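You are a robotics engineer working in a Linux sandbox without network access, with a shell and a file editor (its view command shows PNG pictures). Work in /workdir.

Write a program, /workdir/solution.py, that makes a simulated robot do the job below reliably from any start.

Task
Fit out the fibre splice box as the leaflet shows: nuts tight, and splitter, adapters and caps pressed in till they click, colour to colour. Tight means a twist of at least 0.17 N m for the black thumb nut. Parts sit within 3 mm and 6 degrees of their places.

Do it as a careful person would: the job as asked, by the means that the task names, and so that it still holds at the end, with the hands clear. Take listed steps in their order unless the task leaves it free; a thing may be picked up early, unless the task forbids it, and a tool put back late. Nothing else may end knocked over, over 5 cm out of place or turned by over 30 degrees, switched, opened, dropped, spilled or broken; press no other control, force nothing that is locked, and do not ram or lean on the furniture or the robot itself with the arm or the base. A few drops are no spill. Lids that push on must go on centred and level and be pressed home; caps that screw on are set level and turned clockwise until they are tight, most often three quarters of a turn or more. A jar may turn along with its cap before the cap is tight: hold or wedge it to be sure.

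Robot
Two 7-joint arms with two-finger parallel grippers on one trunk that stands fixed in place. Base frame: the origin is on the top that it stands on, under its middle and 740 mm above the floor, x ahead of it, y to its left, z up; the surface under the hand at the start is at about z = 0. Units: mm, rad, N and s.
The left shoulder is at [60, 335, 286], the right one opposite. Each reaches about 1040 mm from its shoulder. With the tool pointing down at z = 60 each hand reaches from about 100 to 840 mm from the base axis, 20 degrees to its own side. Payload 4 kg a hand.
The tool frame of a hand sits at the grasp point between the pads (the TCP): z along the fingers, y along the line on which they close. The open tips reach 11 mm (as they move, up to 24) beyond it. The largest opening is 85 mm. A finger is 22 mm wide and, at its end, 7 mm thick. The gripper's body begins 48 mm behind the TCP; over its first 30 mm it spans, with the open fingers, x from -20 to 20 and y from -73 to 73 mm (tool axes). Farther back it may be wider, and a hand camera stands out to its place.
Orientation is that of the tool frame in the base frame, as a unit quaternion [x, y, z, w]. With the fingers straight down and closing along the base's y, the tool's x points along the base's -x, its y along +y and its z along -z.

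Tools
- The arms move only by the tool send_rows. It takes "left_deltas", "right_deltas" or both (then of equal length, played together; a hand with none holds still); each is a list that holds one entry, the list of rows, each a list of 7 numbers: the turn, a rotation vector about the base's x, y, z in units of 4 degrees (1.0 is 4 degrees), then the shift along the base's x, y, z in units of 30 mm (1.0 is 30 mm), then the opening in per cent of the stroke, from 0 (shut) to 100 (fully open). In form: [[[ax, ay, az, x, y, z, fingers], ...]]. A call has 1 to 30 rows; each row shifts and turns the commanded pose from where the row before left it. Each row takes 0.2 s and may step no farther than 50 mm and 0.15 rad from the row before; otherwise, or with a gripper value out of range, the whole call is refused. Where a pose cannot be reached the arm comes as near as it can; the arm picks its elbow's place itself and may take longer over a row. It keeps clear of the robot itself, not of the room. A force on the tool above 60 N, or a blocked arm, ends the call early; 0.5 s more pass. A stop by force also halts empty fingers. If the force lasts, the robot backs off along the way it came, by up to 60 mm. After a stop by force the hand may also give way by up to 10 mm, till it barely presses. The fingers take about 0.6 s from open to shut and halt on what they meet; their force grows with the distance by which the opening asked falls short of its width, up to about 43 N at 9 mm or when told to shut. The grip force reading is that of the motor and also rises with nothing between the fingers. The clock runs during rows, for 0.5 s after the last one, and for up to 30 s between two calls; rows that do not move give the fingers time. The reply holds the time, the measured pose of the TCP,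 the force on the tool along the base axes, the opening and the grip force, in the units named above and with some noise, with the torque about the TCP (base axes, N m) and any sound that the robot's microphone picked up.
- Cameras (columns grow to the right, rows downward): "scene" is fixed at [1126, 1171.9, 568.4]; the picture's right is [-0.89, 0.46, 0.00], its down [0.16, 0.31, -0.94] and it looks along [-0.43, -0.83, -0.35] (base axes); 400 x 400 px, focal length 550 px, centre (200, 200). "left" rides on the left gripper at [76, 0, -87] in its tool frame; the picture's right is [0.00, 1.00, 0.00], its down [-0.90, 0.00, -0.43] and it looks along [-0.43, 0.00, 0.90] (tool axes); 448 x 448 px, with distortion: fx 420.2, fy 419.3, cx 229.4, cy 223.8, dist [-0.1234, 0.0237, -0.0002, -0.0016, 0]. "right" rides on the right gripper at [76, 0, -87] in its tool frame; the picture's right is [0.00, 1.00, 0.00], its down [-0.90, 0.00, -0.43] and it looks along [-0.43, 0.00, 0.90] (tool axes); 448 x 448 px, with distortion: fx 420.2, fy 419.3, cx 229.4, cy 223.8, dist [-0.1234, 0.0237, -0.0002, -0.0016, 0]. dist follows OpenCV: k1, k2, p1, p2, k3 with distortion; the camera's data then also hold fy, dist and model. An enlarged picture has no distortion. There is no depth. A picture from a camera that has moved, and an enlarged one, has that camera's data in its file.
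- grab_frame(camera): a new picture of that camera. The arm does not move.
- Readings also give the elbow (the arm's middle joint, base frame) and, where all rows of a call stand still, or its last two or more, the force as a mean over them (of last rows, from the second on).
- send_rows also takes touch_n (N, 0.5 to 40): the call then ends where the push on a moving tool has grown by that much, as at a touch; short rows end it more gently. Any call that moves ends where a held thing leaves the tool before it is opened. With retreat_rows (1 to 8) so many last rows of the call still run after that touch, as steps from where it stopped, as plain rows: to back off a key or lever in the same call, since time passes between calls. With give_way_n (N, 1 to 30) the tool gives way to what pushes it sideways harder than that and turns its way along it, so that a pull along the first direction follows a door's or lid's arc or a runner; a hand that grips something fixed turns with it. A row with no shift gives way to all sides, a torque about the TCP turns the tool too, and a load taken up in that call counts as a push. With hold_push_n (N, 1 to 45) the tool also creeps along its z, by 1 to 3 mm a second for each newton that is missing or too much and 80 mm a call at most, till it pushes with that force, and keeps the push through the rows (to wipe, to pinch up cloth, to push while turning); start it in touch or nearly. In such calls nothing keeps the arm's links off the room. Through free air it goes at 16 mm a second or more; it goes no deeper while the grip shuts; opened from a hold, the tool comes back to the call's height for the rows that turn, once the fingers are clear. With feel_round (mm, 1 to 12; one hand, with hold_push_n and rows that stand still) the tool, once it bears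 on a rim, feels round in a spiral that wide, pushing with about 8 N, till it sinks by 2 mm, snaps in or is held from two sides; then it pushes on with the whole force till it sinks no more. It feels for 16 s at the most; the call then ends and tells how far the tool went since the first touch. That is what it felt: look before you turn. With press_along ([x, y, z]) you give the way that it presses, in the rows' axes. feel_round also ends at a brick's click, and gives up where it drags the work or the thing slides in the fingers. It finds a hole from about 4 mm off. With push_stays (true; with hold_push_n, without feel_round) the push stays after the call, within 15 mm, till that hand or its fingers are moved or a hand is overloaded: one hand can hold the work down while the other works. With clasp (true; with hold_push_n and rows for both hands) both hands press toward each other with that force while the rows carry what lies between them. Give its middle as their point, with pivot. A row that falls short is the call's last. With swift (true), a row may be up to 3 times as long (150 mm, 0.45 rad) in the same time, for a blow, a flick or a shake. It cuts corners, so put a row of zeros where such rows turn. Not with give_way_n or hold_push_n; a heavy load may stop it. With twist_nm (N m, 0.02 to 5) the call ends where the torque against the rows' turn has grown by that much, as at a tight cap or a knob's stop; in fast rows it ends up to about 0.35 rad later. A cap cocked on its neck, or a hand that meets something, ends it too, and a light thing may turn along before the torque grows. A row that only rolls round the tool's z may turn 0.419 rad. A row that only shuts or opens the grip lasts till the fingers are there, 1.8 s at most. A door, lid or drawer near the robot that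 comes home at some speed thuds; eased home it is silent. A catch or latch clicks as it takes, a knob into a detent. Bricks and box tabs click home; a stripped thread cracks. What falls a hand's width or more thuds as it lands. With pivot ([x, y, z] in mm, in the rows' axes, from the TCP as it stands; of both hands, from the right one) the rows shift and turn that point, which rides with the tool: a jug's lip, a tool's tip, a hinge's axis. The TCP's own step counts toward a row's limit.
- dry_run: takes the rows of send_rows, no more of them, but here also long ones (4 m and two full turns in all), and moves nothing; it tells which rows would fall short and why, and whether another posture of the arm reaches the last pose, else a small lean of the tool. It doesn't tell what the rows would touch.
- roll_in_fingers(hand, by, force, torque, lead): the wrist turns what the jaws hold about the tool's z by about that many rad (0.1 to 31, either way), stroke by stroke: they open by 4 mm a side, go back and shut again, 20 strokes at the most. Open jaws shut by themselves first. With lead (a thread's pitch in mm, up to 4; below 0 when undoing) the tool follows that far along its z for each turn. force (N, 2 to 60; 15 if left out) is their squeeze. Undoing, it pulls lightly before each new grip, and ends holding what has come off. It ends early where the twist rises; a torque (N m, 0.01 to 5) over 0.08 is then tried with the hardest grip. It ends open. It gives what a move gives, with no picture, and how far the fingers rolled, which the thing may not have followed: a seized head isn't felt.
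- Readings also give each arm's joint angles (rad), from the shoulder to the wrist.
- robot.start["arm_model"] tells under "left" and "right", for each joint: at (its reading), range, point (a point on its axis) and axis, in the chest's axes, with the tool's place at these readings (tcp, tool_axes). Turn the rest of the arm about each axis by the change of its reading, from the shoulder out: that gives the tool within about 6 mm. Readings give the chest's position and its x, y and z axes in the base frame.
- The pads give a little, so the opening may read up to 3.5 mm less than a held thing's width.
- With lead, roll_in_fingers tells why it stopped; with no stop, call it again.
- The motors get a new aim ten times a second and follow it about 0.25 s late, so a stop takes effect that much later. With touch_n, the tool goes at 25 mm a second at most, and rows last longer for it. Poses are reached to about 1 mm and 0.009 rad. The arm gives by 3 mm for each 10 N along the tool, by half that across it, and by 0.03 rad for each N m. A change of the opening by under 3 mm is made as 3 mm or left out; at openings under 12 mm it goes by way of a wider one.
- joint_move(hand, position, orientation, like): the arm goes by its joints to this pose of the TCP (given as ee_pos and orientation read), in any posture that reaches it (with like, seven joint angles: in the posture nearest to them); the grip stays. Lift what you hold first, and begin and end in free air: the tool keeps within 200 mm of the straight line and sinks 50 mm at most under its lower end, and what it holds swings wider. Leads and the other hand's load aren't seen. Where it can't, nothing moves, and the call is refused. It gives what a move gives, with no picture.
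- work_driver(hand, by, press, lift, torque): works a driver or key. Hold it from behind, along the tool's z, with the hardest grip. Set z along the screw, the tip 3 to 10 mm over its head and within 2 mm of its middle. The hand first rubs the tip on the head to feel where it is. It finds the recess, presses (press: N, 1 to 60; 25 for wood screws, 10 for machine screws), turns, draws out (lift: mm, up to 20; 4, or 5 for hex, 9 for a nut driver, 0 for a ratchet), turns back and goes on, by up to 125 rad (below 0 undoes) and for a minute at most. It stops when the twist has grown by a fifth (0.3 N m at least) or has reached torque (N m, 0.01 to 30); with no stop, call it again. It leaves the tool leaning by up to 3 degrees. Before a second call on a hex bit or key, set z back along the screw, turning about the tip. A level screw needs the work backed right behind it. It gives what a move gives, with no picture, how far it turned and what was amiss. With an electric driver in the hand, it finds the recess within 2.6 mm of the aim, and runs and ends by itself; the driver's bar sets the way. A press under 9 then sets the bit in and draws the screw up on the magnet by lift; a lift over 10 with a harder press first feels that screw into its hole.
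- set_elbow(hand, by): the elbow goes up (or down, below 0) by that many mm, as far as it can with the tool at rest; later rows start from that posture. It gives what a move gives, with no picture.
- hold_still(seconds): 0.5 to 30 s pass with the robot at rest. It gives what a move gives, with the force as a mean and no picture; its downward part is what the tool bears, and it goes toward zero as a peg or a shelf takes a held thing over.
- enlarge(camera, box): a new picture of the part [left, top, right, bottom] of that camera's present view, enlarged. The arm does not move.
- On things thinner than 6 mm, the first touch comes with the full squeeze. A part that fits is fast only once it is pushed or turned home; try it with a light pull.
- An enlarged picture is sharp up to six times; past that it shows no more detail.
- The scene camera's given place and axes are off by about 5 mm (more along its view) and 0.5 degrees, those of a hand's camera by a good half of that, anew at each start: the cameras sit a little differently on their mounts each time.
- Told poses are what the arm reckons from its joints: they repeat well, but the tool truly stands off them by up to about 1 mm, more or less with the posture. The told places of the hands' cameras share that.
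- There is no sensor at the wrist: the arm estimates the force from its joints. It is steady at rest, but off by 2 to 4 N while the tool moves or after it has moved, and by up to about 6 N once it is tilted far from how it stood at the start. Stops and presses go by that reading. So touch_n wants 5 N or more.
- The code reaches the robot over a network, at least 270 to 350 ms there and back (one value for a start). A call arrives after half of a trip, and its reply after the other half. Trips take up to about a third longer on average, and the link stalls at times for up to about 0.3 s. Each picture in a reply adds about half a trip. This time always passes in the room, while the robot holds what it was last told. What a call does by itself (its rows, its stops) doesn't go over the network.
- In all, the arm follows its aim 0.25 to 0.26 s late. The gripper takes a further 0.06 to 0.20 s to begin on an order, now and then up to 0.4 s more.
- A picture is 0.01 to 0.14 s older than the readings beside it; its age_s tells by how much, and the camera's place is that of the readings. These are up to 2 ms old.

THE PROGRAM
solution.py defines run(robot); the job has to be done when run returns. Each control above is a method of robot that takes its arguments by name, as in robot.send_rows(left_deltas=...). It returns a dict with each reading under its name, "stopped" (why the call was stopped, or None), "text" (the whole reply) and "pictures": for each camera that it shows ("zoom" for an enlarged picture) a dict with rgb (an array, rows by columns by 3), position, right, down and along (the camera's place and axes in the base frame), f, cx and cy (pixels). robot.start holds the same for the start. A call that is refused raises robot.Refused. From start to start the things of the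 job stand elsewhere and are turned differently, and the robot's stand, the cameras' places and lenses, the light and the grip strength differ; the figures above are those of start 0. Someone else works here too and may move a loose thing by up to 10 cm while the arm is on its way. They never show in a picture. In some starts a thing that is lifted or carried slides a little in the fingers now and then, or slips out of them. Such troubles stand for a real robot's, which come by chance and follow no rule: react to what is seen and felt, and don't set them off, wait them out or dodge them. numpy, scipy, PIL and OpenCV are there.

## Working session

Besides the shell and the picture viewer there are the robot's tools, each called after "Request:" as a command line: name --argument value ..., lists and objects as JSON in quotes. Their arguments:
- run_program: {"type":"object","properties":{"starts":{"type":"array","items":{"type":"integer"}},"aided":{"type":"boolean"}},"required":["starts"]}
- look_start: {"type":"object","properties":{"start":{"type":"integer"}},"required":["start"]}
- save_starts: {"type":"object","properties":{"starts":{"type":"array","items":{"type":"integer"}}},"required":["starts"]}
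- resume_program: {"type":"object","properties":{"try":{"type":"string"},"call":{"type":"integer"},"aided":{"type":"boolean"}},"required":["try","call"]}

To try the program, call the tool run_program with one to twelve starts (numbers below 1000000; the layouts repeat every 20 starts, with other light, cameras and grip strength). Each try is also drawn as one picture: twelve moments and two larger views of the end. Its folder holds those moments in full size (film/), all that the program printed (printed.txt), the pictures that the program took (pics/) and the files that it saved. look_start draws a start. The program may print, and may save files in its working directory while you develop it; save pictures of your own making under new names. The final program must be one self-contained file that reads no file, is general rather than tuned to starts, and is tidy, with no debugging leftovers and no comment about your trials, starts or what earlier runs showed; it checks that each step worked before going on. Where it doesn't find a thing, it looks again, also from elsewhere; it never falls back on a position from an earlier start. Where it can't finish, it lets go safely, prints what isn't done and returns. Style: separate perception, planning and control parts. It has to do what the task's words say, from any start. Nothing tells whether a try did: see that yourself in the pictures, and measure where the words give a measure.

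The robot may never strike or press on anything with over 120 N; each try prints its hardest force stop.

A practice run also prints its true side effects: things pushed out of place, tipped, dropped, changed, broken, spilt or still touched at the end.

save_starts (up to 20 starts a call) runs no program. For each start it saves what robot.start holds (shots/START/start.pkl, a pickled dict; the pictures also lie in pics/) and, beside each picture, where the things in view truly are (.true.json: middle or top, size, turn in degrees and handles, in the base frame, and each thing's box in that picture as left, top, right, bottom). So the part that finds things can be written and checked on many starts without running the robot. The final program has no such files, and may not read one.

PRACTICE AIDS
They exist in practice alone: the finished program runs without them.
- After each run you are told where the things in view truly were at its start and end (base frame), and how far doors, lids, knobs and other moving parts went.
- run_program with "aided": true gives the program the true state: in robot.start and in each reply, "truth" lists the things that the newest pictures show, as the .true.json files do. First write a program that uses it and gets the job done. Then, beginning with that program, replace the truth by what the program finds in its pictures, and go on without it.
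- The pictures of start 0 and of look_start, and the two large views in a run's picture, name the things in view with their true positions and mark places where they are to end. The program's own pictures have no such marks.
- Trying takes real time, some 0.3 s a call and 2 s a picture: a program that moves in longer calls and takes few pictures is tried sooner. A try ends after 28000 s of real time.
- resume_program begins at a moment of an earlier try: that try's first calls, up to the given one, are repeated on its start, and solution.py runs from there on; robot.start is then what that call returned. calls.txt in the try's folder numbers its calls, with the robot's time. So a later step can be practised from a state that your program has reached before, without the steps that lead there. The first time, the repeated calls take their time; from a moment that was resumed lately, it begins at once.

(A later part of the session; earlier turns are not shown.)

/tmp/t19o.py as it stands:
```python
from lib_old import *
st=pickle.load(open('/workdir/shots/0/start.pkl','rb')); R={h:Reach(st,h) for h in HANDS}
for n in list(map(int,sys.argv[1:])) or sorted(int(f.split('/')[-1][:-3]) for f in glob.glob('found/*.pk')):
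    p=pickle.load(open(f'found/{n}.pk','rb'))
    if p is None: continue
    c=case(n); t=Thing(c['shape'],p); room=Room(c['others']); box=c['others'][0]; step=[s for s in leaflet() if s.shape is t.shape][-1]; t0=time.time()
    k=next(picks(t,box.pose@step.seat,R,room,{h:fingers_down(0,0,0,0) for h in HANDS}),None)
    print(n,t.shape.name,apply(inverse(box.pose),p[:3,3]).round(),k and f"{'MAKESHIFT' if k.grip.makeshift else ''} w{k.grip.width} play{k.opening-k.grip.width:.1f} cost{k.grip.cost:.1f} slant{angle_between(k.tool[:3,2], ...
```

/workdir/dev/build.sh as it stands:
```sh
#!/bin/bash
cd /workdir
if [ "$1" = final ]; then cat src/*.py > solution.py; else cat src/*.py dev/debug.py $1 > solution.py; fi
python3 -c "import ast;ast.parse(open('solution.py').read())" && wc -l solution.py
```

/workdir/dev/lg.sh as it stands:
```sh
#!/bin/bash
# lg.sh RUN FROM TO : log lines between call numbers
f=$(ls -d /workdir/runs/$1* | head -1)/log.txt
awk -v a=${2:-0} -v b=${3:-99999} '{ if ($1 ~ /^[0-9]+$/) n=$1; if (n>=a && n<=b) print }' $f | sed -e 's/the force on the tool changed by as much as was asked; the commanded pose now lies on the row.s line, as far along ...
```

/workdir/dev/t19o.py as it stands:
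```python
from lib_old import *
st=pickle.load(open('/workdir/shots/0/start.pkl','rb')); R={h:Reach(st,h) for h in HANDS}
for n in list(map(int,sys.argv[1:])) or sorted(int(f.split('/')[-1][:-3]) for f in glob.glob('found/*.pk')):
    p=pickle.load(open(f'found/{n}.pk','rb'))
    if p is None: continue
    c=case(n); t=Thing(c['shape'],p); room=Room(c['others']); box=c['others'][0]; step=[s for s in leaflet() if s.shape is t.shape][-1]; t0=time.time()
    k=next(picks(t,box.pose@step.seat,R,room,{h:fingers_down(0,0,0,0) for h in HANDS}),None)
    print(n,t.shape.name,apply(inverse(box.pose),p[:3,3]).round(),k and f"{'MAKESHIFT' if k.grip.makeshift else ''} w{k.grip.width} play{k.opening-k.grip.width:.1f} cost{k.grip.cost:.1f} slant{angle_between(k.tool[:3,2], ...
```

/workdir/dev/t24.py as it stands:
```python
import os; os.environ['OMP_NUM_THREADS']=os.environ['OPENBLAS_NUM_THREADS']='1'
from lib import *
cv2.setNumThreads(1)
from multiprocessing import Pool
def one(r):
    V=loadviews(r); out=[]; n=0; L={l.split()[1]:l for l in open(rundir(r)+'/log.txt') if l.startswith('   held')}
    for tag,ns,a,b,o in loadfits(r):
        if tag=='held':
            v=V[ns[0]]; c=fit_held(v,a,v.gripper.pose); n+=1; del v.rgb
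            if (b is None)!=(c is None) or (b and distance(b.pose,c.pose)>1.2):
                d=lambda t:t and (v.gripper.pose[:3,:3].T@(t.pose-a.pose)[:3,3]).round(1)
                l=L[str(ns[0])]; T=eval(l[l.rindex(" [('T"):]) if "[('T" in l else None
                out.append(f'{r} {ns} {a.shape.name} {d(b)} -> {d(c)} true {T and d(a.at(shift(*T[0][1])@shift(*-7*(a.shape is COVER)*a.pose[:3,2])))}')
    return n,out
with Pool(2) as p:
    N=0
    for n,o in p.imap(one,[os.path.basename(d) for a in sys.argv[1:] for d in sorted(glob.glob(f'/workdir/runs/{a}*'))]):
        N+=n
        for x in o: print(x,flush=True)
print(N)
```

```bash
cd /workdir && W=220 dev/lg.sh 027_start177 612 815 | grep "pick\|##\|recognise\|fallen\|TOUCH" | cut -c1-200 | head -40
```

```text
   recognise [610, 613] grommet [273.5 228.6  13. ] (272.8,229.3,12.5 y159.4 z[-0.  0.  1.]) [('TRUE', [273.0, 229.0, 13.0], 159.0, 0)]
   pick left  w 24 play 14 cost 2.8 (276.6,227.8,42.8 y-20.6 z[-0.16  0.06 -0.99])
## DROP grommet (500.4,-35.9,94.2 y-109.6 z[-0.03 -0.03  1.  ]) speed 70 box [-16. -11.  94.]
## Trying again: the grommet left the fingers.
   fallen [633, 636, 639] grommet [504. -64.  20.] 160 (504.0,-64.5,20.0 y0.0 z[0. 0. 1.]) -> (493.3,-46.0,13.0 y43.9 z[-0.28  0.96  0.08]) [('TRUE', [493.0, -45.0, 14.0], -176.0, 90)]
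   fallen [633, 636, 639, 645, 648] grommet [493. -46.  13.] 20 (493.3,-46.0,13.0 y43.9 z[-0.28  0.96  0.08]) -> (493.7,-45.7,13.8 y22.4 z[ 0.28 -0.96  0.  ]) [('TRUE', [493.0, -45.0, 14.0], -176.0, 9
## DRAG grommet (493.7,-45.7,13.8 y22.4 z[ 0.28 -0.96  0.  ]) box [-25.  -4.  14.] None
## Trying again: the grommet could not be taken hold of where it lay.
   fallen [685, 688, 691] grommet [494. -46.  20.] 160 (493.7,-45.7,20.0 y0.0 z[0. 0. 1.]) -> (492.8,-45.1,12.1 y156.9 z[ 0.29 -0.95  0.13]) [('TRUE', [493.0, -45.0, 14.0], -176.0, 90)]
   fallen [685, 688, 691, 695, 698] grommet [493. -45.  12.] 20 (492.8,-45.1,12.1 y156.9 z[ 0.29 -0.95  0.13]) -> (494.0,-45.2,12.8 y-166.4 z[ 0.28 -0.96  0.  ]) [('TRUE', [493.0, -45.0, 14.0], -176.0
## DRAG grommet (494.0,-45.2,12.8 y-166.4 z[ 0.28 -0.96  0.  ]) box [-25.  -4.  13.] ('left', '(503.9,-42.3,45.4 y-90.0 z[ 0.  0. -1.])', array([-3., 12.,  0.]))
705 1691s l 11 {'touch_n': 6} [503.5, -42.8, 45.1] F [-0.9, 0.0, -0.4] gap 0.0 29.4 stopped in row 11: TOUCH
## Trying again: the grommet could not be taken hold of where it lay.
   fallen [714, 717, 720] grommet [494. -45.  20.] 160 (494.0,-45.2,20.0 y0.0 z[0. 0. 1.]) -> (491.4,-36.2,13.6 y125.0 z[ 0.29 -0.96  0.02]) [('TRUE', [491.0, -36.0, 14.0], -176.0, 90)]
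   fallen [714, 717, 720, 724, 727] grommet [491. -36.  14.] 20 (491.4,-36.2,13.6 y125.0 z[ 0.29 -0.96  0.02]) -> (491.4,-36.0,13.7 y117.4 z[ 0.28 -0.96  0.03]) [('TRUE', [491.0, -36.0, 14.0], -176.0,
## DRAG grommet (491.4,-36.0,13.7 y117.4 z[ 0.28 -0.96  0.03]) box [-16.  -1.  14.] ('left', '(491.3,-35.8,45.5 y-0.0 z[-0.  0. -1.])', array([12.,  3.,  0.]))
734 1756s l 11 {'touch_n': 6} [491.2, -35.7, 45.0] F [-1.9, 0.1, -0.4] gap 0.0 27.9 stopped in row 11: TOUCH
## Trying again: the grommet could not be taken hold of where it lay.
   fallen [744, 747, 750] grommet [491. -36.  20.] 160 (491.4,-36.0,20.0 y0.0 z[0. 0. 1.]) -> (499.2,-33.5,11.4 y145.8 z[ 0.27 -0.95  0.15]) [('TRUE', [500.0, -34.0, 14.0], -92.0, 90)]
   fallen [744, 747, 750, 754, 757] grommet [499. -33.  11.] 20 (499.2,-33.5,11.4 y145.8 z[ 0.27 -0.95  0.15]) -> (499.9,-33.7,13.4 y159.7 z[ 0.28 -0.96  0.  ]) [('TRUE', [500.0, -34.0, 14.0], -92.0, 
## DRAG grommet (499.9,-33.7,13.4 y159.7 z[ 0.28 -0.96  0.  ]) box [-13. -10.  13.] ('left', '(499.9,-33.7,45.3 y-165.0 z[ 0.  0. -1.])', array([12., -3.,  0.]))
764 1824s l 11 {'touch_n': 6} [499.5, -33.2, 45.1] F [-2.2, 1.0, 0.0] gap 0.0 27.5 stopped in row 10: TOUCH
## Trying again: the grommet could not be taken hold of where it lay.
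   fallen [791, 794, 797] grommet [500. -34.  20.] 160 (499.9,-33.7,20.0 y0.0 z[0. 0. 1.]) -> (506.8,-37.1,13.2 y-162.8 z[ 0.3  -0.95  0.  ]) [('TRUE', [507.0, -37.0, 14.0], -92.0, 90)]
   fallen [791, 794, 797, 803, 806] grommet [507. -37.  13.] 20 (506.8,-37.1,13.2 y-162.8 z[ 0.3  -0.95  0.  ]) -> (507.5,-36.6,13.8 y-164.9 z[ 0.29 -0.96  0.  ]) [('TRUE', [507.0, -37.0, 14.0], -92.0
## DRAG grommet (507.5,-36.6,13.8 y-164.9 z[ 0.29 -0.96  0.  ]) box [-16. -18.  14.] ('left', '(507.5,-36.6,45.6 y-165.0 z[ 0.  0. -1.])', array([-12.,   3.,   0.]))
811 1921s l 11 {'touch_n': 6} [507.8, -36.4, 44.9] F [-1.6, 0.1, -0.1] gap 0.0 28.0 stopped in row 10: TOUCH
## Trying again: the grommet could not be taken hold of where it lay.
## SKIP grommet
```

```bash
cd /workdir && rm dev/t19o.py && dev/build.sh && cd dev && export OMP_NUM_THREADS=1 OPENBLAS_NUM_THREADS=1; timeout 500 python3 t25.py; python3 t24.py 024_start100 024_start107| tail
```

```text
2257 solution.py
0 2 ['grommet l L0 w15 p14 ']
1 2 ['adapter l L20 w24.5 p14.0 H']
2 3 ['cassette r L10 w56 p14 ', 'cassette r L10 w56 p14 ', 'nut l L10 w24 p14 R']
3 2 ['adapter r L0 w24.5 p7.0 H', 'cap l L10 w21 p14 ']
4 2 ['cap l L10 w21 p14 ']
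5 2 ['nut l L10 w24 p14 R', 'adapter l L30 w24.5 p14.0 H']
6 2 ['adapter l L10 w24.5 p14.0 H']
7 2 ['cassette r L0 w56 p7 ', 'adapter l L20 w24.5 p14.0 H', 'adapter l L10 w24.5 p7.0 H', 'cap l L10 w21 p14 ']
8 2 ['adapter l L0 w24.5 p4.5 H', 'adapter l L10 w24.5 p14.0 H']
9 2 []
10 2 ['cassette r L0 w56 p7 ', 'grommet r L10 w15 p14 ', 'adapter l L20 w35 p14 H']
11 2 ['missing']
12 2 ['adapter l L10 w24.5 p14.0 H']
13 2 ['grommet l L10 w15 p14 ', 'cap l L10 w21 p14 ']
14 2 ['cover r L10 w12 p14 ', 'cap l L10 w21 p14 ']
15 2 ['cover r L10 w12 p14 ']
16 2 ['cover r L10 w50 p14 ', 'grommet l L10 w24 p14 ', 'adapter r L0 w24.5 p14.0 H']
17 2 ['cover r L10 w12 p14 ', 'grommet l L10 w24 p14 ', 'adapter r L0 w24.5 p4.5 H', 'adapter l L0 w24.5 p14.0 H[580.   0. 200.]', 'adapter l L10 w24.5 p7.0 H']
18 2 ['cassette r L0 w56 p14 H[ 350. -280.  180.]']
19 2 ['cassette r L10 w56 p10 ', 'cassette r L10 w56 p14 ', 'cover r L10 w12 p14 ', 'splitter r L10 w20 p14 H', 'grommet r L20 w15 p14 R', 'grommet l L10 w15 p14 ', 'adapter l L10 w24.5 p14.0 H']
97
```

Request:
run_program --starts '[180,181,182,183,184,185,186,187,188,189,190,191]'

```text
start 180: the program ran to its end; ended at 1473 s after 757 calls; force stops 0; side effects: none; picture: runs/028_start180/film.png
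truly, at the start (base frame, mm): splice box base middle [490.0, -20.0, 35.0], turned 90.0 degrees; cable grommet middle [373.0, 197.0, 13.0], turned 169.0 degrees; cable grommet middle [431.0, 420.0, 13.0], turned 7.0 degrees; slack fibre drum middle [653.0, -170.0, 13.0], turned -154.0 degrees; blue splice cassette middle [517.0, -301.0, 6.0], turned 111.0 degrees; orange splice cassette middle [343.0, -122.0, 6.0], turned 99.0 degrees; green splice cassette middle [626.0, -324.0, 6.0], turned 85.0 degrees; cassette cover middle [360.0, -374.0, 9.0], turned -25.0 degrees; blue bulkhead adapter middle [622.0, 415.0, 12.0], turned 14.0 degrees; blue sealing cap middle [506.0, 360.0, 9.0], turned -39.0 degrees; green bulkhead adapter middle [686.0, 60.0, 12.0], turned 21.0 degrees; green sealing cap middle [433.0, 307.0, 9.0], turned -123.0 degrees; red bulkhead adapter middle [628.0, 73.0, 12.0], turned -105.0 degrees; red sealing cap middle [630.0, -44.0, 9.0], turned -126.0 degrees; yellow bulkhead adapter middle [336.0, 95.0, 12.0], turned -22.0 degrees; yellow sealing cap middle [600.0, 240.0, 9.0], turned 81.0 degrees
truly, at the end (base frame, mm): splice box base middle [490.0, -20.0, 35.0], turned 90.0 degrees; cable grommet middle [510.0, -148.0, 19.0], turned 90.0 degrees; cable grommet middle [510.0, 108.0, 19.0], turned 90.0 degrees; slack fibre drum middle [501.0, -80.0, 19.0], turned 143.0 degrees; blue splice cassette middle [438.0, -20.0, 26.0], turned 90.0 degrees; orange splice cassette middle [438.0, -21.0, 38.0], turned 90.0 degrees; green splice cassette middle [438.0, -19.0, 50.0], turned -90.0 degrees; cassette cover middle [438.0, -21.0, 65.0], turned 90.0 degrees; blue bulkhead adapter middle [554.0, -92.0, 32.0], turned -150.0 degrees; blue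 sealing cap middle [554.0, -92.0, 47.0], turned -35.0 degrees; green bulkhead adapter middle [554.0, -44.0, 32.0], turned -148.0 degrees; green sealing cap middle [554.0, -44.0, 47.0], turned -103.0 degrees; red bulkhead adapter middle [554.0, 4.0, 32.0], turned -147.0 degrees; red sealing cap middle [554.0, 4.0, 47.0], turned -146.0 degrees; yellow bulkhead adapter middle [553.0, 52.0, 32.0], turned -136.0 degrees; yellow sealing cap middle [553.0, 52.0, 47.0], turned 112.0 degrees
141 Trying again: the green cassette left the fingers.
757 The splice box is fitted out.

start 181: the program ran to its end; ended at 1589 s after 801 calls; force stops 0; side effects: none; picture: runs/028_start181/film.png
truly, at the start (base frame, mm): splice box base middle [441.0, -70.0, 35.0], turned 3.0 degrees; cable grommet middle [519.0, 246.0, 13.0], turned 15.0 degrees; cable grommet middle [428.0, 87.0, 13.0], turned 9.0 degrees; slack fibre drum middle [622.0, -82.0, 13.0], turned 45.0 degrees; blue splice cassette middle [539.0, -317.0, 6.0], turned 95.0 degrees; orange splice cassette middle [446.0, -309.0, 6.0], turned -89.0 degrees; green splice cassette middle [630.0, -304.0, 6.0], turned 85.0 degrees; cassette cover middle [257.0, -344.0, 9.0], turned 76.0 degrees; blue bulkhead adapter middle [254.0, 324.0, 12.0], turned -30.0 degrees; blue sealing cap middle [699.0, -25.0, 9.0], turned -83.0 degrees; green bulkhead adapter middle [411.0, 351.0, 12.0], turned 103.0 degrees; green sealing cap middle [375.0, 258.0, 9.0], turned 123.0 degrees; red bulkhead adapter middle [494.0, 407.0, 12.0], turned 104.0 degrees; red sealing cap middle [345.0, 135.0, 9.0], turned -103.0 degrees; yellow bulkhead adapter middle [622.0, 123.0, 12.0], turned -118.0 degrees; yellow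 sealing cap middle [576.0, 244.0, 9.0], turned -112.0 degrees
truly, at the end (base frame, mm): splice box base middle [441.0, -69.0, 35.0], turned 3.0 degrees; cable grommet middle [570.0, -83.0, 19.0], turned 3.0 degrees; cable grommet middle [314.0, -96.0, 19.0], turned 2.0 degrees; slack fibre drum middle [381.0, -84.0, 19.0], turned 48.0 degrees; blue splice cassette middle [438.0, -17.0, 26.0], turned 3.0 degrees; orange splice cassette middle [437.0, -17.0, 38.0], turned -177.0 degrees; green splice cassette middle [438.0, -17.0, 50.0], turned 3.0 degrees; cassette cover middle [439.0, -18.0, 65.0], turned -177.0 degrees; blue bulkhead adapter middle [372.0, -137.0, 32.0], turned -57.0 degrees; blue sealing cap middle [372.0, -137.0, 47.0], turned -77.0 degrees; green bulkhead adapter middle [420.0, -135.0, 32.0], turned -146.0 degrees; green sealing cap middle [420.0, -135.0, 47.0], turned 118.0 degrees; red bulkhead adapter middle [468.0, -132.0, 32.0], turned -146.0 degrees; red sealing cap middle [468.0, -132.0, 47.0], turned -136.0 degrees; yellow bulkhead adapter middle [516.0, -130.0, 31.0], turned -161.0 degrees; yellow sealing cap middle [516.0, -130.0, 47.0], turned -78.0 degrees
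187 Trying again: the thumb nut did not come between the fingers.
312 Trying again: the splitter left the fingers.
801 The splice box is fitted out.

start 182: the program ran to its end; ended at 1520 s after 800 calls; force stops 0; side effects: none; picture: runs/028_start182/film.png
truly, at the start (base frame, mm): splice box base middle [403.0, -78.0, 35.0], turned 45.0 degrees; cable grommet middle [563.0, 141.0, 13.0], turned -137.0 degrees; cable grommet middle [487.0, 174.0, 13.0], turned -153.0 degrees; slack fibre drum middle [440.0, -276.0, 13.0], turned 100.0 degrees; blue splice cassette middle [265.0, -302.0, 6.0], turned 43.0 degrees; orange splice cassette middle [180.0, -244.0, 6.0], turned 46.0 degrees; green splice cassette middle [339.0, -368.0, 6.0], turned 48.0 degrees; cassette cover middle [13.0, -138.0, 9.0], turned 47.0 degrees; blue bulkhead adapter middle [334.0, 68.0, 12.0], turned -33.0 degrees; blue sealing cap middle [611.0, -81.0, 9.0], turned 153.0 degrees; green bulkhead adapter middle [580.0, -127.0, 12.0], turned 179.0 degrees; green sealing cap middle [290.0, 13.0, 9.0], turned 161.0 degrees; red bulkhead adapter middle [215.0, -28.0, 12.0], turned -157.0 degrees; red sealing cap middle [423.0, 154.0, 9.0], turned 100.0 degrees; yellow bulkhead adapter middle [498.0, -187.0, 12.0], turned 160.0 degrees; yellow sealing cap middle [645.0, 280.0, 9.0], turned -65.0 degrees
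truly, at the end (base frame, mm): splice box base middle [402.0, -77.0, 35.0], turned 45.0 degrees; cable grommet middle [507.0, -1.0, 19.0], turned -135.0 degrees; cable grommet middle [326.0, -183.0, 19.0], turned -135.0 degrees; slack fibre drum middle [369.0, -128.0, 19.0], turned 5.0 degrees; blue splice cassette middle [366.0, -40.0, 26.0], turned 45.0 degrees; orange splice cassette middle [366.0, -42.0, 38.0], turned -135.0 degrees; green splice cassette middle [366.0, -40.0, 50.0], turned 45.0 degrees; cassette cover middle [365.0, -42.0, 65.0], turned 45.0 degrees; blue bulkhead adapter middle [397.0, -174.0, 32.0], turned -150.0 degrees; blue sealing cap middle [397.0, -174.0, 47.0], turned 96.0 degrees; green bulkhead adapter middle [431.0, -140.0, 32.0], turned 132.0 degrees; green sealing cap middle [431.0, -140.0, 47.0], turned 175.0 degrees; red bulkhead adapter middle [465.0, -106.0, 32.0], turned -148.0 degrees; red sealing cap middle [465.0, -106.0, 47.0], turned 113.0 degrees; yellow bulkhead adapter middle [499.0, -72.0, 32.0], turned 133.0 degrees; yellow sealing cap middle [499.0, -72.0, 47.0], turned -57.0 degrees
146 Trying again: the green cassette has slid in the fingers.
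800 The splice box is fitted out.

start 183: the program ran to its end; ended at 1537 s after 783 calls; force stops 0; side effects: none; picture: runs/028_start183/film.png
truly, at the start (base frame, mm): splice box base middle [490.0, -20.0, 35.0], turned 90.0 degrees; cable grommet middle [541.0, 412.0, 13.0], turned 7.0 degrees; cable grommet middle [663.0, 221.0, 13.0], turned 124.0 degrees; slack fibre drum middle [379.0, -262.0, 13.0], turned -7.0 degrees; blue splice cassette middle [558.0, -269.0, 6.0], turned 88.0 degrees; orange splice cassette middle [476.0, -302.0, 6.0], turned 85.0 degrees; green splice cassette middle [638.0, -229.0, 6.0], turned 93.0 degrees; cassette cover middle [258.0, -343.0, 9.0], turned -122.0 degrees; blue bulkhead adapter middle [400.0, 243.0, 12.0], turned -128.0 degrees; blue sealing cap middle [343.0, 317.0, 9.0], turned 104.0 degrees; green bulkhead adapter middle [650.0, 315.0, 12.0], turned -42.0 degrees; green sealing cap middle [497.0, 260.0, 9.0], turned -139.0 degrees; red bulkhead adapter middle [659.0, 26.0, 12.0], turned 3.0 degrees; red sealing cap middle [462.0, 399.0, 9.0], turned 120.0 degrees; yellow bulkhead adapter middle [359.0, -29.0, 12.0], turned -44.0 degrees; yellow sealing cap middle [521.0, 146.0, 9.0], turned -90.0 degrees
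truly, at the end (base frame, mm): splice box base middle [490.0, -20.0, 35.0], turned 90.0 degrees; cable grommet middle [510.0, 109.0, 19.0], turned 90.0 degrees; cable grommet middle [510.0, -148.0, 19.0], turned 90.0 degrees; slack fibre drum middle [502.0, -80.0, 19.0], turned -57.0 degrees; blue splice cassette middle [438.0, -19.0, 26.0], turned 90.0 degrees; orange splice cassette middle [439.0, -19.0, 38.0], turned 90.0 degrees; green splice cassette middle [438.0, -19.0, 50.0], turned 90.0 degrees; cassette cover middle [438.0, -21.0, 65.0], turned -90.0 degrees; blue bulkhead adapter middle [554.0, -92.0, 32.0], turned -149.0 degrees; blue sealing cap middle [554.0, -92.0, 47.0], turned 127.0 degrees; green bulkhead adapter middle [554.0, -44.0, 32.0], turned -151.0 degrees; green sealing cap middle [554.0, -44.0, 47.0], turned 172.0 degrees; red bulkhead adapter middle [554.0, 4.0, 32.0], turned -148.0 degrees; red sealing cap middle [554.0, 4.0, 47.0], turned 125.0 degrees; yellow bulkhead adapter middle [554.0, 52.0, 32.0], turned 133.0 degrees; yellow sealing cap middle [554.0, 52.0, 47.0], turned -30.0 degrees
335 Trying again: the grommet did not come between the fingers.
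783 The splice box is fitted out.

start 184: the program ran to its end; ended at 1490 s after 766 calls; force stops 0; side effects: none; picture: runs/028_start184/film.png
truly, at the start (base frame, mm): splice box base middle [512.0, -18.0, 35.0], turned 91.0 degrees; cable grommet middle [600.0, 281.0, 13.0], turned -8.0 degrees; cable grommet middle [426.0, 354.0, 13.0], turned -17.0 degrees; slack fibre drum middle [329.0, -23.0, 13.0], turned 55.0 degrees; blue splice cassette middle [543.0, -273.0, 6.0], turned 83.0 degrees; orange splice cassette middle [438.0, -270.0, 6.0], turned 100.0 degrees; green splice cassette middle [636.0, -265.0, 6.0], turned 93.0 degrees; cassette cover middle [256.0, -309.0, 9.0], turned -177.0 degrees; blue bulkhead adapter middle [689.0, 321.0, 12.0], turned 116.0 degrees; blue sealing cap middle [666.0, 424.0, 9.0], turned 162.0 degrees; green bulkhead adapter middle [453.0, 298.0, 12.0], turned 110.0 degrees; green sealing cap middle [424.0, 418.0, 9.0], turned 7.0 degrees; red bulkhead adapter middle [531.0, 345.0, 12.0], turned -160.0 degrees; red sealing cap middle [450.0, 232.0, 9.0], turned 102.0 degrees; yellow bulkhead adapter middle [591.0, 349.0, 12.0], turned -2.0 degrees; yellow sealing cap middle [531.0, 151.0, 9.0], turned 66.0 degrees
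truly, at the end (base frame, mm): splice box base middle [512.0, -19.0, 35.0], turned 91.0 degrees; cable grommet middle [534.0, -147.0, 19.0], turned 91.0 degrees; cable grommet middle [531.0, 110.0, 19.0], turned -89.0 degrees; slack fibre drum middle [525.0, -79.0, 19.0], turned 13.0 degrees; blue splice cassette middle [460.0, -18.0, 26.0], turned 91.0 degrees; orange splice cassette middle [460.0, -19.0, 38.0], turned 91.0 degrees; green splice cassette middle [460.0, -18.0, 50.0], turned 91.0 degrees; cassette cover middle [461.0, -19.0, 65.0], turned 91.0 degrees; blue bulkhead adapter middle [577.0, -90.0, 32.0], turned -149.0 degrees; blue sealing cap middle [577.0, -90.0, 47.0], turned -178.0 degrees; green bulkhead adapter middle [577.0, -42.0, 32.0], turned -148.0 degrees; green sealing cap middle [577.0, -42.0, 47.0], turned 30.0 degrees; red bulkhead adapter middle [576.0, 6.0, 32.0], turned -148.0 degrees; red sealing cap middle [576.0, 6.0, 47.0], turned 118.0 degrees; yellow bulkhead adapter middle [575.0, 54.0, 32.0], turned -147.0 degrees; yellow sealing cap middle [575.0, 54.0, 47.0], turned 126.0 degrees
86 Trying again: the blue cassette has slid in the fingers.
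766 The splice box is fitted out.

start 185: the program ran to its end; ended at 1555 s after 766 calls; force stops 0; side effects: none; picture: runs/028_start185/film.png
truly, at the start (base frame, mm): splice box base middle [505.0, 59.0, 35.0], turned 90.0 degrees; cable grommet middle [362.0, 415.0, 13.0], turned 57.0 degrees; cable grommet middle [461.0, 385.0, 13.0], turned -9.0 degrees; slack fibre drum middle [650.0, 128.0, 13.0], turned -98.0 degrees; blue splice cassette middle [548.0, -209.0, 6.0], turned 86.0 degrees; orange splice cassette middle [428.0, -162.0, 6.0], turned 88.0 degrees; green splice cassette middle [643.0, -210.0, 6.0], turned 76.0 degrees; cassette cover middle [352.0, -74.0, 9.0], turned -91.0 degrees; blue bulkhead adapter middle [329.0, 215.0, 12.0], turned -55.0 degrees; blue sealing cap middle [385.0, 371.0, 9.0], turned 35.0 degrees; green bulkhead adapter middle [435.0, 519.0, 12.0], turned -134.0 degrees; green sealing cap middle [436.0, 468.0, 9.0], turned -138.0 degrees; red bulkhead adapter middle [260.0, 282.0, 12.0], turned 61.0 degrees; red sealing cap middle [672.0, 277.0, 9.0], turned -19.0 degrees; yellow bulkhead adapter middle [553.0, 310.0, 12.0], turned -162.0 degrees; yellow sealing cap middle [643.0, 0.0, 9.0], turned 64.0 degrees
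truly, at the end (base frame, mm): splice box base middle [504.0, 60.0, 35.0], turned 90.0 degrees; cable grommet middle [524.0, 188.0, 19.0], turned 90.0 degrees; cable grommet middle [525.0, -68.0, 19.0], turned 90.0 degrees; slack fibre drum middle [517.0, -1.0, 19.0], turned 5.0 degrees; blue splice cassette middle [453.0, 60.0, 26.0], turned 90.0 degrees; orange splice cassette middle [453.0, 60.0, 38.0], turned 90.0 degrees; green splice cassette middle [453.0, 60.0, 50.0], turned 90.0 degrees; cassette cover middle [452.0, 60.0, 65.0], turned -90.0 degrees; blue bulkhead adapter middle [569.0, -12.0, 32.0], turned -150.0 degrees; blue sealing cap middle [569.0, -12.0, 47.0], turned 74.0 degrees; green bulkhead adapter middle [569.0, 36.0, 32.0], turned -151.0 degrees; green sealing cap middle [569.0, 36.0, 47.0], turned -143.0 degrees; red bulkhead adapter middle [568.0, 84.0, 32.0], turned 135.0 degrees; red sealing cap middle [568.0, 84.0, 47.0], turned -18.0 degrees; yellow bulkhead adapter middle [568.0, 132.0, 32.0], turned 11.0 degrees; yellow sealing cap middle [568.0, 132.0, 47.0], turned 52.0 degrees
107 Trying again: the orange cassette did not come between the fingers.
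766 The splice box is fitted out.

start 186: the program ran to its end; ended at 1578 s after 776 calls; force stops 0; side effects: none; picture: runs/028_start186/film.png
truly, at the start (base frame, mm): splice box base middle [440.0, -16.0, 35.0], turned 75.0 degrees; cable grommet middle [672.0, 121.0, 13.0], turned -94.0 degrees; cable grommet middle [682.0, 337.0, 13.0], turned -41.0 degrees; slack fibre drum middle [618.0, -72.0, 13.0], turned 154.0 degrees; blue splice cassette middle [556.0, -276.0, 6.0], turned 89.0 degrees; orange splice cassette middle [462.0, -297.0, 6.0], turned -89.0 degrees; green splice cassette middle [652.0, -309.0, 6.0], turned 76.0 degrees; cassette cover middle [261.0, -332.0, 9.0], turned -74.0 degrees; blue bulkhead adapter middle [655.0, 217.0, 12.0], turned 166.0 degrees; blue sealing cap middle [514.0, 320.0, 9.0], turned 162.0 degrees; green bulkhead adapter middle [646.0, 71.0, 12.0], turned -79.0 degrees; green sealing cap middle [381.0, 306.0, 9.0], turned -117.0 degrees; red bulkhead adapter middle [307.0, 322.0, 12.0], turned 58.0 degrees; red sealing cap middle [429.0, 395.0, 9.0], turned -108.0 degrees; yellow bulkhead adapter middle [645.0, 418.0, 12.0], turned -58.0 degrees; yellow sealing cap middle [341.0, 213.0, 9.0], turned 162.0 degrees
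truly, at the end (base frame, mm): splice box base middle [440.0, -16.0, 35.0], turned 75.0 degrees; cable grommet middle [426.0, -145.0, 19.0], turned -104.0 degrees; cable grommet middle [492.0, 103.0, 19.0], turned -104.0 degrees; slack fibre drum middle [436.0, -77.0, 19.0], turned 106.0 degrees; blue splice cassette middle [390.0, -2.0, 26.0], turned 75.0 degrees; orange splice cassette middle [390.0, -2.0, 38.0], turned -105.0 degrees; green splice cassette middle [390.0, -3.0, 50.0], turned 76.0 degrees; cassette cover middle [390.0, -2.0, 65.0], turned -105.0 degrees; blue bulkhead adapter middle [484.0, -102.0, 32.0], turned -152.0 degrees; blue sealing cap middle [484.0, -102.0, 47.0], turned 175.0 degrees; green bulkhead adapter middle [496.0, -55.0, 32.0], turned -149.0 degrees; green sealing cap middle [496.0, -55.0, 47.0], turned -110.0 degrees; red bulkhead adapter middle [508.0, -9.0, 32.0], turned 124.0 degrees; red sealing cap middle [508.0, -9.0, 47.0], turned -116.0 degrees; yellow bulkhead adapter middle [520.0, 38.0, 32.0], turned -137.0 degrees; yellow sealing cap middle [520.0, 38.0, 47.0], turned 168.0 degrees
316 Trying again: the splitter has slid in the fingers.
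776 The splice box is fitted out.

start 187: the program ran to its end; ended at 1504 s after 746 calls; force stops 0; side effects: none; picture: runs/028_start187/film.png
truly, at the start (base frame, mm): splice box base middle [469.0, -21.0, 35.0], turned 85.0 degrees; cable grommet middle [333.0, 76.0, 13.0], turned -155.0 degrees; cable grommet middle [642.0, 361.0, 13.0], turned -119.0 degrees; slack fibre drum middle [636.0, 3.0, 13.0], turned -109.0 degrees; blue splice cassette middle [547.0, -275.0, 6.0], turned 90.0 degrees; orange splice cassette middle [470.0, -280.0, 6.0], turned 93.0 degrees; green splice cassette middle [645.0, -306.0, 6.0], turned -77.0 degrees; cassette cover middle [385.0, -354.0, 9.0], turned 91.0 degrees; blue bulkhead adapter middle [322.0, -49.0, 12.0], turned 94.0 degrees; blue sealing cap middle [677.0, 145.0, 9.0], turned 13.0 degrees; green bulkhead adapter middle [247.0, 227.0, 12.0], turned -92.0 degrees; green sealing cap middle [632.0, 235.0, 9.0], turned -107.0 degrees; red bulkhead adapter middle [409.0, 285.0, 12.0], turned -48.0 degrees; red sealing cap middle [326.0, 247.0, 9.0], turned -42.0 degrees; yellow bulkhead adapter middle [507.0, 215.0, 12.0], turned 48.0 degrees; yellow sealing cap middle [419.0, 373.0, 9.0], turned -107.0 degrees
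truly, at the end (base frame, mm): splice box base middle [469.0, -21.0, 35.0], turned 85.0 degrees; cable grommet middle [477.0, -151.0, 19.0], turned 85.0 degrees; cable grommet middle [500.0, 105.0, 19.0], turned -95.0 degrees; slack fibre drum middle [475.0, -82.0, 19.0], turned -86.0 degrees; blue splice cassette middle [417.0, -16.0, 26.0], turned 85.0 degrees; orange splice cassette middle [417.0, -16.0, 38.0], turned 85.0 degrees; green splice cassette middle [417.0, -16.0, 50.0], turned -95.0 degrees; cassette cover middle [417.0, -16.0, 65.0], turned 85.0 degrees; blue bulkhead adapter middle [526.0, -98.0, 32.0], turned 130.0 degrees; blue sealing cap middle [526.0, -98.0, 47.0], turned 25.0 degrees; green bulkhead adapter middle [530.0, -51.0, 32.0], turned -156.0 degrees; green sealing cap middle [530.0, -51.0, 47.0], turned -93.0 degrees; red bulkhead adapter middle [534.0, -3.0, 32.0], turned -139.0 degrees; red sealing cap middle [534.0, -3.0, 47.0], turned -70.0 degrees; yellow bulkhead adapter middle [539.0, 45.0, 32.0], turned -176.0 degrees; yellow sealing cap middle [539.0, 45.0, 47.0], turned -110.0 degrees
746 The splice box is fitted out.

start 188: the program ran to its end; ended at 1536 s after 794 calls; force stops 0; side effects: none; picture: runs/028_start188/film.png
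truly, at the start (base frame, mm): splice box base middle [469.0, -39.0, 35.0], turned 88.0 degrees; cable grommet middle [666.0, 56.0, 13.0], turned -140.0 degrees; cable grommet middle [408.0, 235.0, 13.0], turned -157.0 degrees; slack fibre drum middle [620.0, -43.0, 13.0], turned 55.0 degrees; blue splice cassette middle [538.0, -281.0, 6.0], turned 85.0 degrees; orange splice cassette middle [459.0, -275.0, 6.0], turned 90.0 degrees; green splice cassette middle [636.0, -269.0, 6.0], turned -89.0 degrees; cassette cover middle [235.0, -307.0, 9.0], turned -141.0 degrees; blue bulkhead adapter middle [473.0, 140.0, 12.0], turned -22.0 degrees; blue sealing cap middle [600.0, 52.0, 9.0], turned 78.0 degrees; green bulkhead adapter middle [314.0, 294.0, 12.0], turned -168.0 degrees; green sealing cap middle [405.0, 122.0, 9.0], turned -80.0 degrees; red bulkhead adapter middle [323.0, 79.0, 12.0], turned 9.0 degrees; red sealing cap middle [575.0, 227.0, 9.0], turned 164.0 degrees; yellow bulkhead adapter middle [568.0, 318.0, 12.0], turned -167.0 degrees; yellow sealing cap middle [412.0, 356.0, 9.0], turned 134.0 degrees
truly, at the end (base frame, mm): splice box base middle [468.0, -39.0, 35.0], turned 88.0 degrees; cable grommet middle [483.0, -168.0, 19.0], turned -92.0 degrees; cable grommet middle [494.0, 88.0, 19.0], turned -92.0 degrees; slack fibre drum middle [477.0, -100.0, 19.0], turned 10.0 degrees; blue splice cassette middle [416.0, -36.0, 26.0], turned 88.0 degrees; orange splice cassette middle [416.0, -36.0, 38.0], turned 88.0 degrees; green splice cassette middle [417.0, -36.0, 50.0], turned -92.0 degrees; cassette cover middle [416.0, -37.0, 65.0], turned -92.0 degrees; blue bulkhead adapter middle [529.0, -114.0, 32.0], turned -151.0 degrees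; blue sealing cap middle [529.0, -114.0, 47.0], turned 63.0 degrees; green bulkhead adapter middle [531.0, -66.0, 32.0], turned -62.0 degrees; green sealing cap middle [531.0, -66.0, 47.0], turned -44.0 degrees; red bulkhead adapter middle [533.0, -18.0, 32.0], turned 146.0 degrees; red sealing cap middle [533.0, -18.0, 47.0], turned -155.0 degrees; yellow bulkhead adapter middle [535.0, 30.0, 32.0], turned -139.0 degrees; yellow sealing cap middle [535.0, 30.0, 47.0], turned 127.0 degrees
165 Trying again: the cover did not come between the fingers.
794 The splice box is fitted out.

start 189: the program ran to its end; ended at 1508 s after 719 calls; force stops 0; side effects: none; picture: runs/028_start189/film.png
truly, at the start (base frame, mm): splice box base middle [410.0, 42.0, 35.0], turned -95.0 degrees; cable grommet middle [643.0, 358.0, 13.0], turned 125.0 degrees; cable grommet middle [501.0, 305.0, 13.0], turned -145.0 degrees; slack fibre drum middle [557.0, -92.0, 13.0], turned -6.0 degrees; blue splice cassette middle [541.0, -222.0, 6.0], turned -98.0 degrees; orange splice cassette middle [447.0, -232.0, 6.0], turned 99.0 degrees; green splice cassette middle [632.0, -233.0, 6.0], turned 91.0 degrees; cassette cover middle [353.0, -251.0, 9.0], turned -82.0 degrees; blue bulkhead adapter middle [528.0, 462.0, 12.0], turned 80.0 degrees; blue sealing cap middle [540.0, 376.0, 9.0], turned -66.0 degrees; green bulkhead adapter middle [567.0, 44.0, 12.0], turned 143.0 degrees; green sealing cap middle [350.0, 364.0, 9.0], turned 100.0 degrees; red bulkhead adapter middle [336.0, 258.0, 12.0], turned 20.0 degrees; red sealing cap middle [674.0, 208.0, 9.0], turned 28.0 degrees; yellow bulkhead adapter middle [403.0, 342.0, 12.0], turned -149.0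 degrees; yellow sealing cap middle [394.0, 424.0, 9.0], turned 103.0 degrees
truly, at the end (base frame, mm): splice box base middle [410.0, 42.0, 35.0], turned -95.0 degrees; cable grommet middle [379.0, -83.0, 19.0], turned 85.0 degrees; cable grommet middle [402.0, 172.0, 19.0], turned -95.0 degrees; slack fibre drum middle [404.0, 104.0, 19.0], turned -62.0 degrees; blue splice cassette middle [461.0, 39.0, 26.0], turned -95.0 degrees; orange splice cassette middle [462.0, 39.0, 38.0], turned 85.0 degrees; green splice cassette middle [461.0, 39.0, 50.0], turned 85.0 degrees; cassette cover middle [461.0, 38.0, 65.0], turned -95.0 degrees; blue bulkhead adapter middle [353.0, 120.0, 32.0], turned -126.0 degrees; blue sealing cap middle [353.0, 120.0, 47.0], turned -43.0 degrees; green bulkhead adapter middle [348.0, 72.0, 32.0], turned -127.0 degrees; green sealing cap middle [349.0, 72.0, 47.0], turned 71.0 degrees; red bulkhead adapter middle [344.0, 24.0, 32.0], turned -125.0 degrees; red sealing cap middle [344.0, 24.0, 47.0], turned 23.0 degrees; yellow bulkhead adapter middle [340.0, -24.0, 32.0], turned -128.0 degrees; yellow sealing cap middle [340.0, -24.0, 47.0], turned 110.0 degrees
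719 The splice box is fitted out.

start 190: the program ran to its end; ended at 1558 s after 770 calls; force stops 0; side effects: none; picture: runs/028_start190/film.png
truly, at the start (base frame, mm): splice box base middle [554.0, -3.0, 35.0], turned 83.0 degrees; cable grommet middle [370.0, 231.0, 13.0], turned 89.0 degrees; cable grommet middle [198.0, 236.0, 13.0], turned -40.0 degrees; slack fibre drum middle [376.0, -129.0, 13.0], turned 41.0 degrees; blue splice cassette middle [551.0, -251.0, 6.0], turned 91.0 degrees; orange splice cassette middle [408.0, -234.0, 6.0], turned -17.0 degrees; green splice cassette middle [626.0, -274.0, 6.0], turned 89.0 degrees; cassette cover middle [414.0, -366.0, 9.0], turned -157.0 degrees; blue bulkhead adapter middle [253.0, 381.0, 12.0], turned 129.0 degrees; blue sealing cap middle [656.0, 325.0, 9.0], turned 1.0 degrees; green bulkhead adapter middle [583.0, 254.0, 12.0], turned 155.0 degrees; green sealing cap middle [336.0, 118.0, 9.0], turned 124.0 degrees; red bulkhead adapter middle [655.0, 258.0, 12.0], turned -110.0 degrees; red sealing cap middle [603.0, 343.0, 9.0], turned -14.0 degrees; yellow bulkhead adapter middle [582.0, 406.0, 12.0], turned 142.0 degrees; yellow sealing cap middle [460.0, 255.0, 9.0], turned 130.0 degrees
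truly, at the end (base frame, mm): splice box base middle [553.0, -3.0, 35.0], turned 83.0 degrees; cable grommet middle [558.0, -133.0, 19.0], turned 83.0 degrees; cable grommet middle [588.0, 122.0, 19.0], turned 83.0 degrees; slack fibre drum middle [559.0, -64.0, 19.0], turned -8.0 degrees; blue splice cassette middle [502.0, 3.0, 26.0], turned 84.0 degrees; orange splice cassette middle [502.0, 3.0, 38.0], turned 83.0 degrees; green splice cassette middle [502.0, 3.0, 50.0], turned 83.0 degrees; cassette cover middle [502.0, 3.0, 65.0], turned -96.0 degrees; blue sealing cap middle [609.0, -82.0, 47.0], turned 21.0 degrees; green bulkhead adapter middle [614.0, -35.0, 32.0], turned -158.0 degrees; green sealing cap middle [614.0, -35.0, 47.0], turned 75.0 degrees; red bulkhead adapter middle [620.0, 13.0, 32.0], turned -155.0 degrees; red sealing cap middle [620.0, 13.0, 47.0], turned 18.0 degrees; yellow bulkhead adapter middle [625.0, 61.0, 32.0], turned -139.0 degrees; yellow sealing cap middle [626.0, 61.0, 47.0], turned 133.0 degrees; splitter module middle [570.0, 35.0, 16.0], turned 83.0 degrees
770 The splice box is fitted out.

start 191: the program ran to its end; ended at 1515 s after 730 calls; force stops 0; side effects: none; picture: runs/028_start191/film.png
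truly, at the start (base frame, mm): splice box base middle [490.0, -70.0, 35.0], turned 90.0 degrees; cable grommet middle [522.0, 180.0, 13.0], turned 22.0 degrees; cable grommet middle [434.0, 373.0, 13.0], turned 62.0 degrees; slack fibre drum middle [677.0, 111.0, 13.0], turned -88.0 degrees; blue splice cassette middle [560.0, -363.0, 6.0], turned 92.0 degrees; orange splice cassette middle [480.0, -309.0, 6.0], turned 88.0 degrees; green splice cassette middle [641.0, -253.0, 6.0], turned 93.0 degrees; cassette cover middle [350.0, -326.0, 9.0], turned 8.0 degrees; blue bulkhead adapter middle [568.0, 233.0, 12.0], turned 25.0 degrees; blue sealing cap middle [336.0, 195.0, 9.0], turned 68.0 degrees; green bulkhead adapter middle [631.0, 206.0, 12.0], turned 9.0 degrees; green sealing cap middle [546.0, 347.0, 9.0], turned -107.0 degrees; red bulkhead adapter middle [669.0, 11.0, 12.0], turned 167.0 degrees; red sealing cap middle [345.0, 133.0, 9.0], turned -20.0 degrees; yellow bulkhead adapter middle [451.0, 290.0, 12.0], turned -74.0 degrees; yellow sealing cap middle [331.0, -112.0, 9.0], turned 60.0 degrees
truly, at the end (base frame, mm): splice box base middle [490.0, -69.0, 35.0], turned 90.0 degrees; cable grommet middle [510.0, -198.0, 19.0], turned 90.0 degrees; cable grommet middle [510.0, 59.0, 19.0], turned 90.0 degrees; slack fibre drum middle [501.0, -129.0, 19.0], turned 14.0 degrees; blue splice cassette middle [438.0, -68.0, 26.0], turned 89.0 degrees; orange splice cassette middle [438.0, -70.0, 38.0], turned 90.0 degrees; green splice cassette middle [438.0, -68.0, 50.0], turned 90.0 degrees; cassette cover middle [438.0, -69.0, 65.0], turned 90.0 degrees; blue bulkhead adapter middle [553.0, -142.0, 32.0], turned -165.0 degrees; blue sealing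 cap middle [554.0, -142.0, 47.0], turned 54.0 degrees; green bulkhead adapter middle [554.0, -94.0, 32.0], turned -148.0 degrees; green sealing cap middle [554.0, -94.0, 47.0], turned -101.0 degrees; red bulkhead adapter middle [554.0, -46.0, 32.0], turned -150.0 degrees; red sealing cap middle [554.0, -46.0, 47.0], turned -44.0 degrees; yellow bulkhead adapter middle [554.0, 2.0, 32.0], turned -150.0 degrees; yellow sealing cap middle [554.0, 2.0, 47.0], turned 94.0 degrees
730 The splice box is fitted out.
```

```bash
cd /workdir; for a in "028_start181 175 215" "028_start183 322 365" "028_start185 95 135" "028_start188 150 200" "028_start182 135 150" "028_start184 75 90" "028_start186 300 320" "028_start181 296 350" "028_start180 130 175"; do echo == $a; W=220 dev/lg.sh $a | grep "pick\|##\|recognise\|fallen\|TOUCH\|held\|gap 0.0" | cut -c1-170 | head -12; done; tail -qn1 runs/028*/log.txt
```

```text
== 028_start181 175 215
   recognise [177, 180] thumb nut [472.2 222.    7.1] (472.5,222.7,6.9 y2.9 z[0. 0. 1.]) 
   pick left  w 24 play 14 cost 0.0 (472.5,222.7,26.7 y77.9 z[-0. -0. -1.])
186 299s l 1  [473.1, 222.6, 26.4] F [0.6, 0.3, 2.0] gap 0.0 30.6
## Trying again: the thumb nut did not come between the fingers.
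   recognise [202, 205] thumb nut [489.8 284.9   7.1] (489.6,285.1,7.2 y3.2 z[0. 0. 1.]) 
   pick left  w 24 play 14 cost 0.0 (489.6,285.1,26.9 y-41.8 z[-0. -0. -1.])
   held 212 [-0.2  0.1 -0. ] [-0.1 -0.1  2.1] moved 0.2 0.1 (489.5,285.1,7.2 y1.1 z[0. 0. 1.]) 
   held 216 [-0.1 -0.  -0.5] [ 0.  -0.  -1.9] moved 0.5 0.0 (374.2,-19.2,105.9 y-10.4 z[-0. -0.  1.]) 
== 028_start183 322 365
   recognise [325, 328] grommet [663.9 222.   13. ] (663.7,221.8,12.9 y123.6 z[-0.  0.  1.]) 
   pick left  w 15 play 14 cost 0.0 (663.7,221.8,30.5 y33.6 z[ 0. -0. -1.])
334 880s l 1  [664.1, 222.1, 30.0] F [1.0, 0.4, 1.8] gap 0.0 27.1
## Trying again: the grommet did not come between the fingers.
   recognise [350, 353] grommet [592.  288.1   7.5] (591.5,288.5,6.8 y-58.1 z[-0.88  0.48 -0.  ]) 
   pick left  w 24 play 14 cost 0.0 (601.1,283.3,26.2 y-28.6 z[ 0. -0. -1.])
   held 360 [-0.3 -0.2  0.3] [ 0.5 -1.1  0.5] moved 0.5 1.2 (591.4,288.9,6.5 y126.1 z[-0.87  0.49  0.02]) 
== 028_start185 95 135
   recognise [98, 101] orange cassette [ 427.8 -162.8    5.9] (427.9,-162.8,5.7 y87.5 z[ 0. -0.  1.]) 
   pick right  w 56 play 14 cost 0.0 (427.9,-162.9,22.0 y87.5 z[-0.  0. -1.])
## Trying again: the orange cassette did not come between the fingers.
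   recognise [122, 125] orange cassette [ 476.2 -220.5    5.8] (475.9,-220.3,5.8 y88.1 z[-0. -0.  1.]) 
   pick right  w 56 play 14 cost 0.0 (475.9,-220.3,21.9 y88.1 z[ 0.  0. -1.])
   held 132 [-0.5  0.1 -0.1] [-0.  -0.3  0.1] moved 0.5 0.3 (476.0,-220.8,5.9 y88.1 z[0. 0. 1.]) 
== 028_start188 150 200
   recognise [158] cover [ 235.2 -306.9    1.9] (235.5,-306.7,1.2 y39.5 z[0. 0. 1.]) 
   pick left  w 12 play 14 cost 0.0 (235.6,-306.6,29.3 y39.5 z[-0. -0. -1.])
164 271s l 1  [235.3, -307.0, 29.5] F [-1.1, -1.2, 2.0] gap 0.0 30.8
## Trying again: the cover did not come between the fingers.
== 028_start182 135 150
   held 142 [-0.9  0.2  0.4] [-0.1 -0.1 -0. ] moved 1.0 0.2 (338.5,-369.4,5.7 y47.9 z[0. 0. 1.]) 
   held 146 [-0.2 -0.4  4.2] [-0.  -0.1  0.4] moved 4.2 0.1 (365.9,-43.6,102.6 y44.5 z[-0. -0.  1.]) 
## Trying again: the green cassette has slid in the fingers.
== 028_start184 75 90
   held 82 [-0.3  0.9 -0.2] [-0.  -0.3  0. ] moved 0.9 0.3 (543.6,-273.9,6.0 y82.9 z[0. 0. 1.]) 
   held 86 [-0.8 -0.5  3.7] [ 0.   0.3 -0. ] moved 3.8 0.3 (460.3,-21.0,105.1 y91.1 z[-0.   -0.01  1.  ]) 
## Trying again: the blue cassette has slid in the fingers.
== 028_start186 300 320
   held 307 [0.1 0.5 0.1] [-0.1 -0.2 -0. ] moved 0.5 0.2 (588.3,280.8,110.5 y1.2 z[ 0.03 -0.68  0.73]) 
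   held 316 [ 0.4 -0.1  0.6] [ 0.1 -4.5 -0.2] moved 0.8 4.5 (462.3,19.8,107.1 y76.1 z[ 0.08 -0.02  1.  ]) 
## Trying again: the splitter has slid in the fingers.
== 028_start181 296 350
   recognise [299, 302] splitter [556.1 100.8   7.1] (556.1,102.0,6.2 y-88.6 z[-1.   -0.02 -0.  ]) 
   pick left  w 20 play 14 cost 0.0 (556.0,102.0,26.5 y-88.6 z[ 0. -0. -1.])
   held 309 [-0.3 -0.7  0.4] [-0.   0.1  0.9] moved 0.9 0.9 (556.8,102.3,5.8 y-89.5 z[-1.   -0.01 -0.  ]) 
312 851s l 13  [521.9, 224.4, 104.3] F [1.2, 0.5, 2.5] gap 0.0 30.6 stopped in row 10: the held thing left the tool; the commanded pose is now the measured one
## Trying again: the splitter left the fingers.
314 853s l 2  [521.7, 232.3, 122.9] F [1.6, 1.5, 1.7] gap 0.0 30.2
   fallen [317, 320, 323] splitter [522. 217.  20.] 160 (436.9,156.0,7.0 y62.5 z[ 0.89 -0.46  0.  ]) -> (438.0,157.2,8.5 y-117.7 z[-0.89  0.46 -0.01]) 
   recognise [327, 330] splitter [436.9 156.    7. ] (438.0,159.1,7.0 y-117.0 z[-0.89  0.45 -0.  ]) 
   fallen [327, 330] splitter [437. 156.   7.] 20 (438.0,159.1,7.0 y-117.0 z[-0.89  0.45 -0.  ]) -> (437.9,159.3,6.3 y-117.1 z[-0.89  0.46 -0.01]) 
   pick left MAKESHIFT w 60 play 14 cost 1.2 (432.0,162.1,25.2 y-27.0 z[ 0.  0. -1.])
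342 911s l 11 {'touch_n': 6} [489.8, 313.4, 25.1] F [-0.2, -0.2, 0.4] gap 60.8 37.1 stopped in row 11: TOUCH
== 028_start180 130 175
   recognise [128, 131] green cassette [ 626.1 -323.2    6. ] (625.6,-324.2,5.8 y85.6 z[-0. -0.  1.]) 
   pick right  w 56 play 14 cost 0.0 (625.6,-324.3,22.0 y85.6 z[ 0.  0. -1.])
   held 138 [-0.6  0.3 -0.3] [ 0.  -0.1 -0.1] moved 0.7 0.1 (625.9,-324.8,6.1 y85.7 z[ 0. -0.  1.]) 
141 235s r 28  [573.4, -239.1, 91.3] F [-1.6, -1.6, 0.8] gap 0.0 25.3 stopped in row 8: the held thing left the tool; the commanded pose is now the measured one
## Trying again: the green cassette left the fingers.
143 237s r 3  [573.6, -239.2, 125.3] F [-2.9, 0.5, 0.1] gap 0.0 26.0
   recognise [162, 165] green cassette [ 583.2 -257.     6. ] (583.5,-256.7,5.8 y86.3 z[0. 0. 1.]) 
   pick right  w 56 play 14 cost 0.0 (583.5,-256.6,21.9 y-93.7 z[-0. -0. -1.])
   held 172 [-0.2  0.3 -0.2] [-0.  -0.3  0.2] moved 0.4 0.3 (583.2,-256.5,6.1 y86.2 z[ 0. -0.  1.]) 
   held 176 [-0.4  0.5 -0.1] [-0.1 -0.1  0. ] moved 0.6 0.1 (437.1,-19.2,109.3 y-89.6 z[-0. -0.  1.]) 
real 2185 cpu 115
real 2281 cpu 135
real 2202 cpu 119
real 2247 cpu 114
real 2205 cpu 116
real 2252 cpu 138
real 2244 cpu 105
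real 2184 cpu 111
real 2187 cpu 121
real 2121 cpu 108
real 2225 cpu 112
real 2160 cpu 106
```

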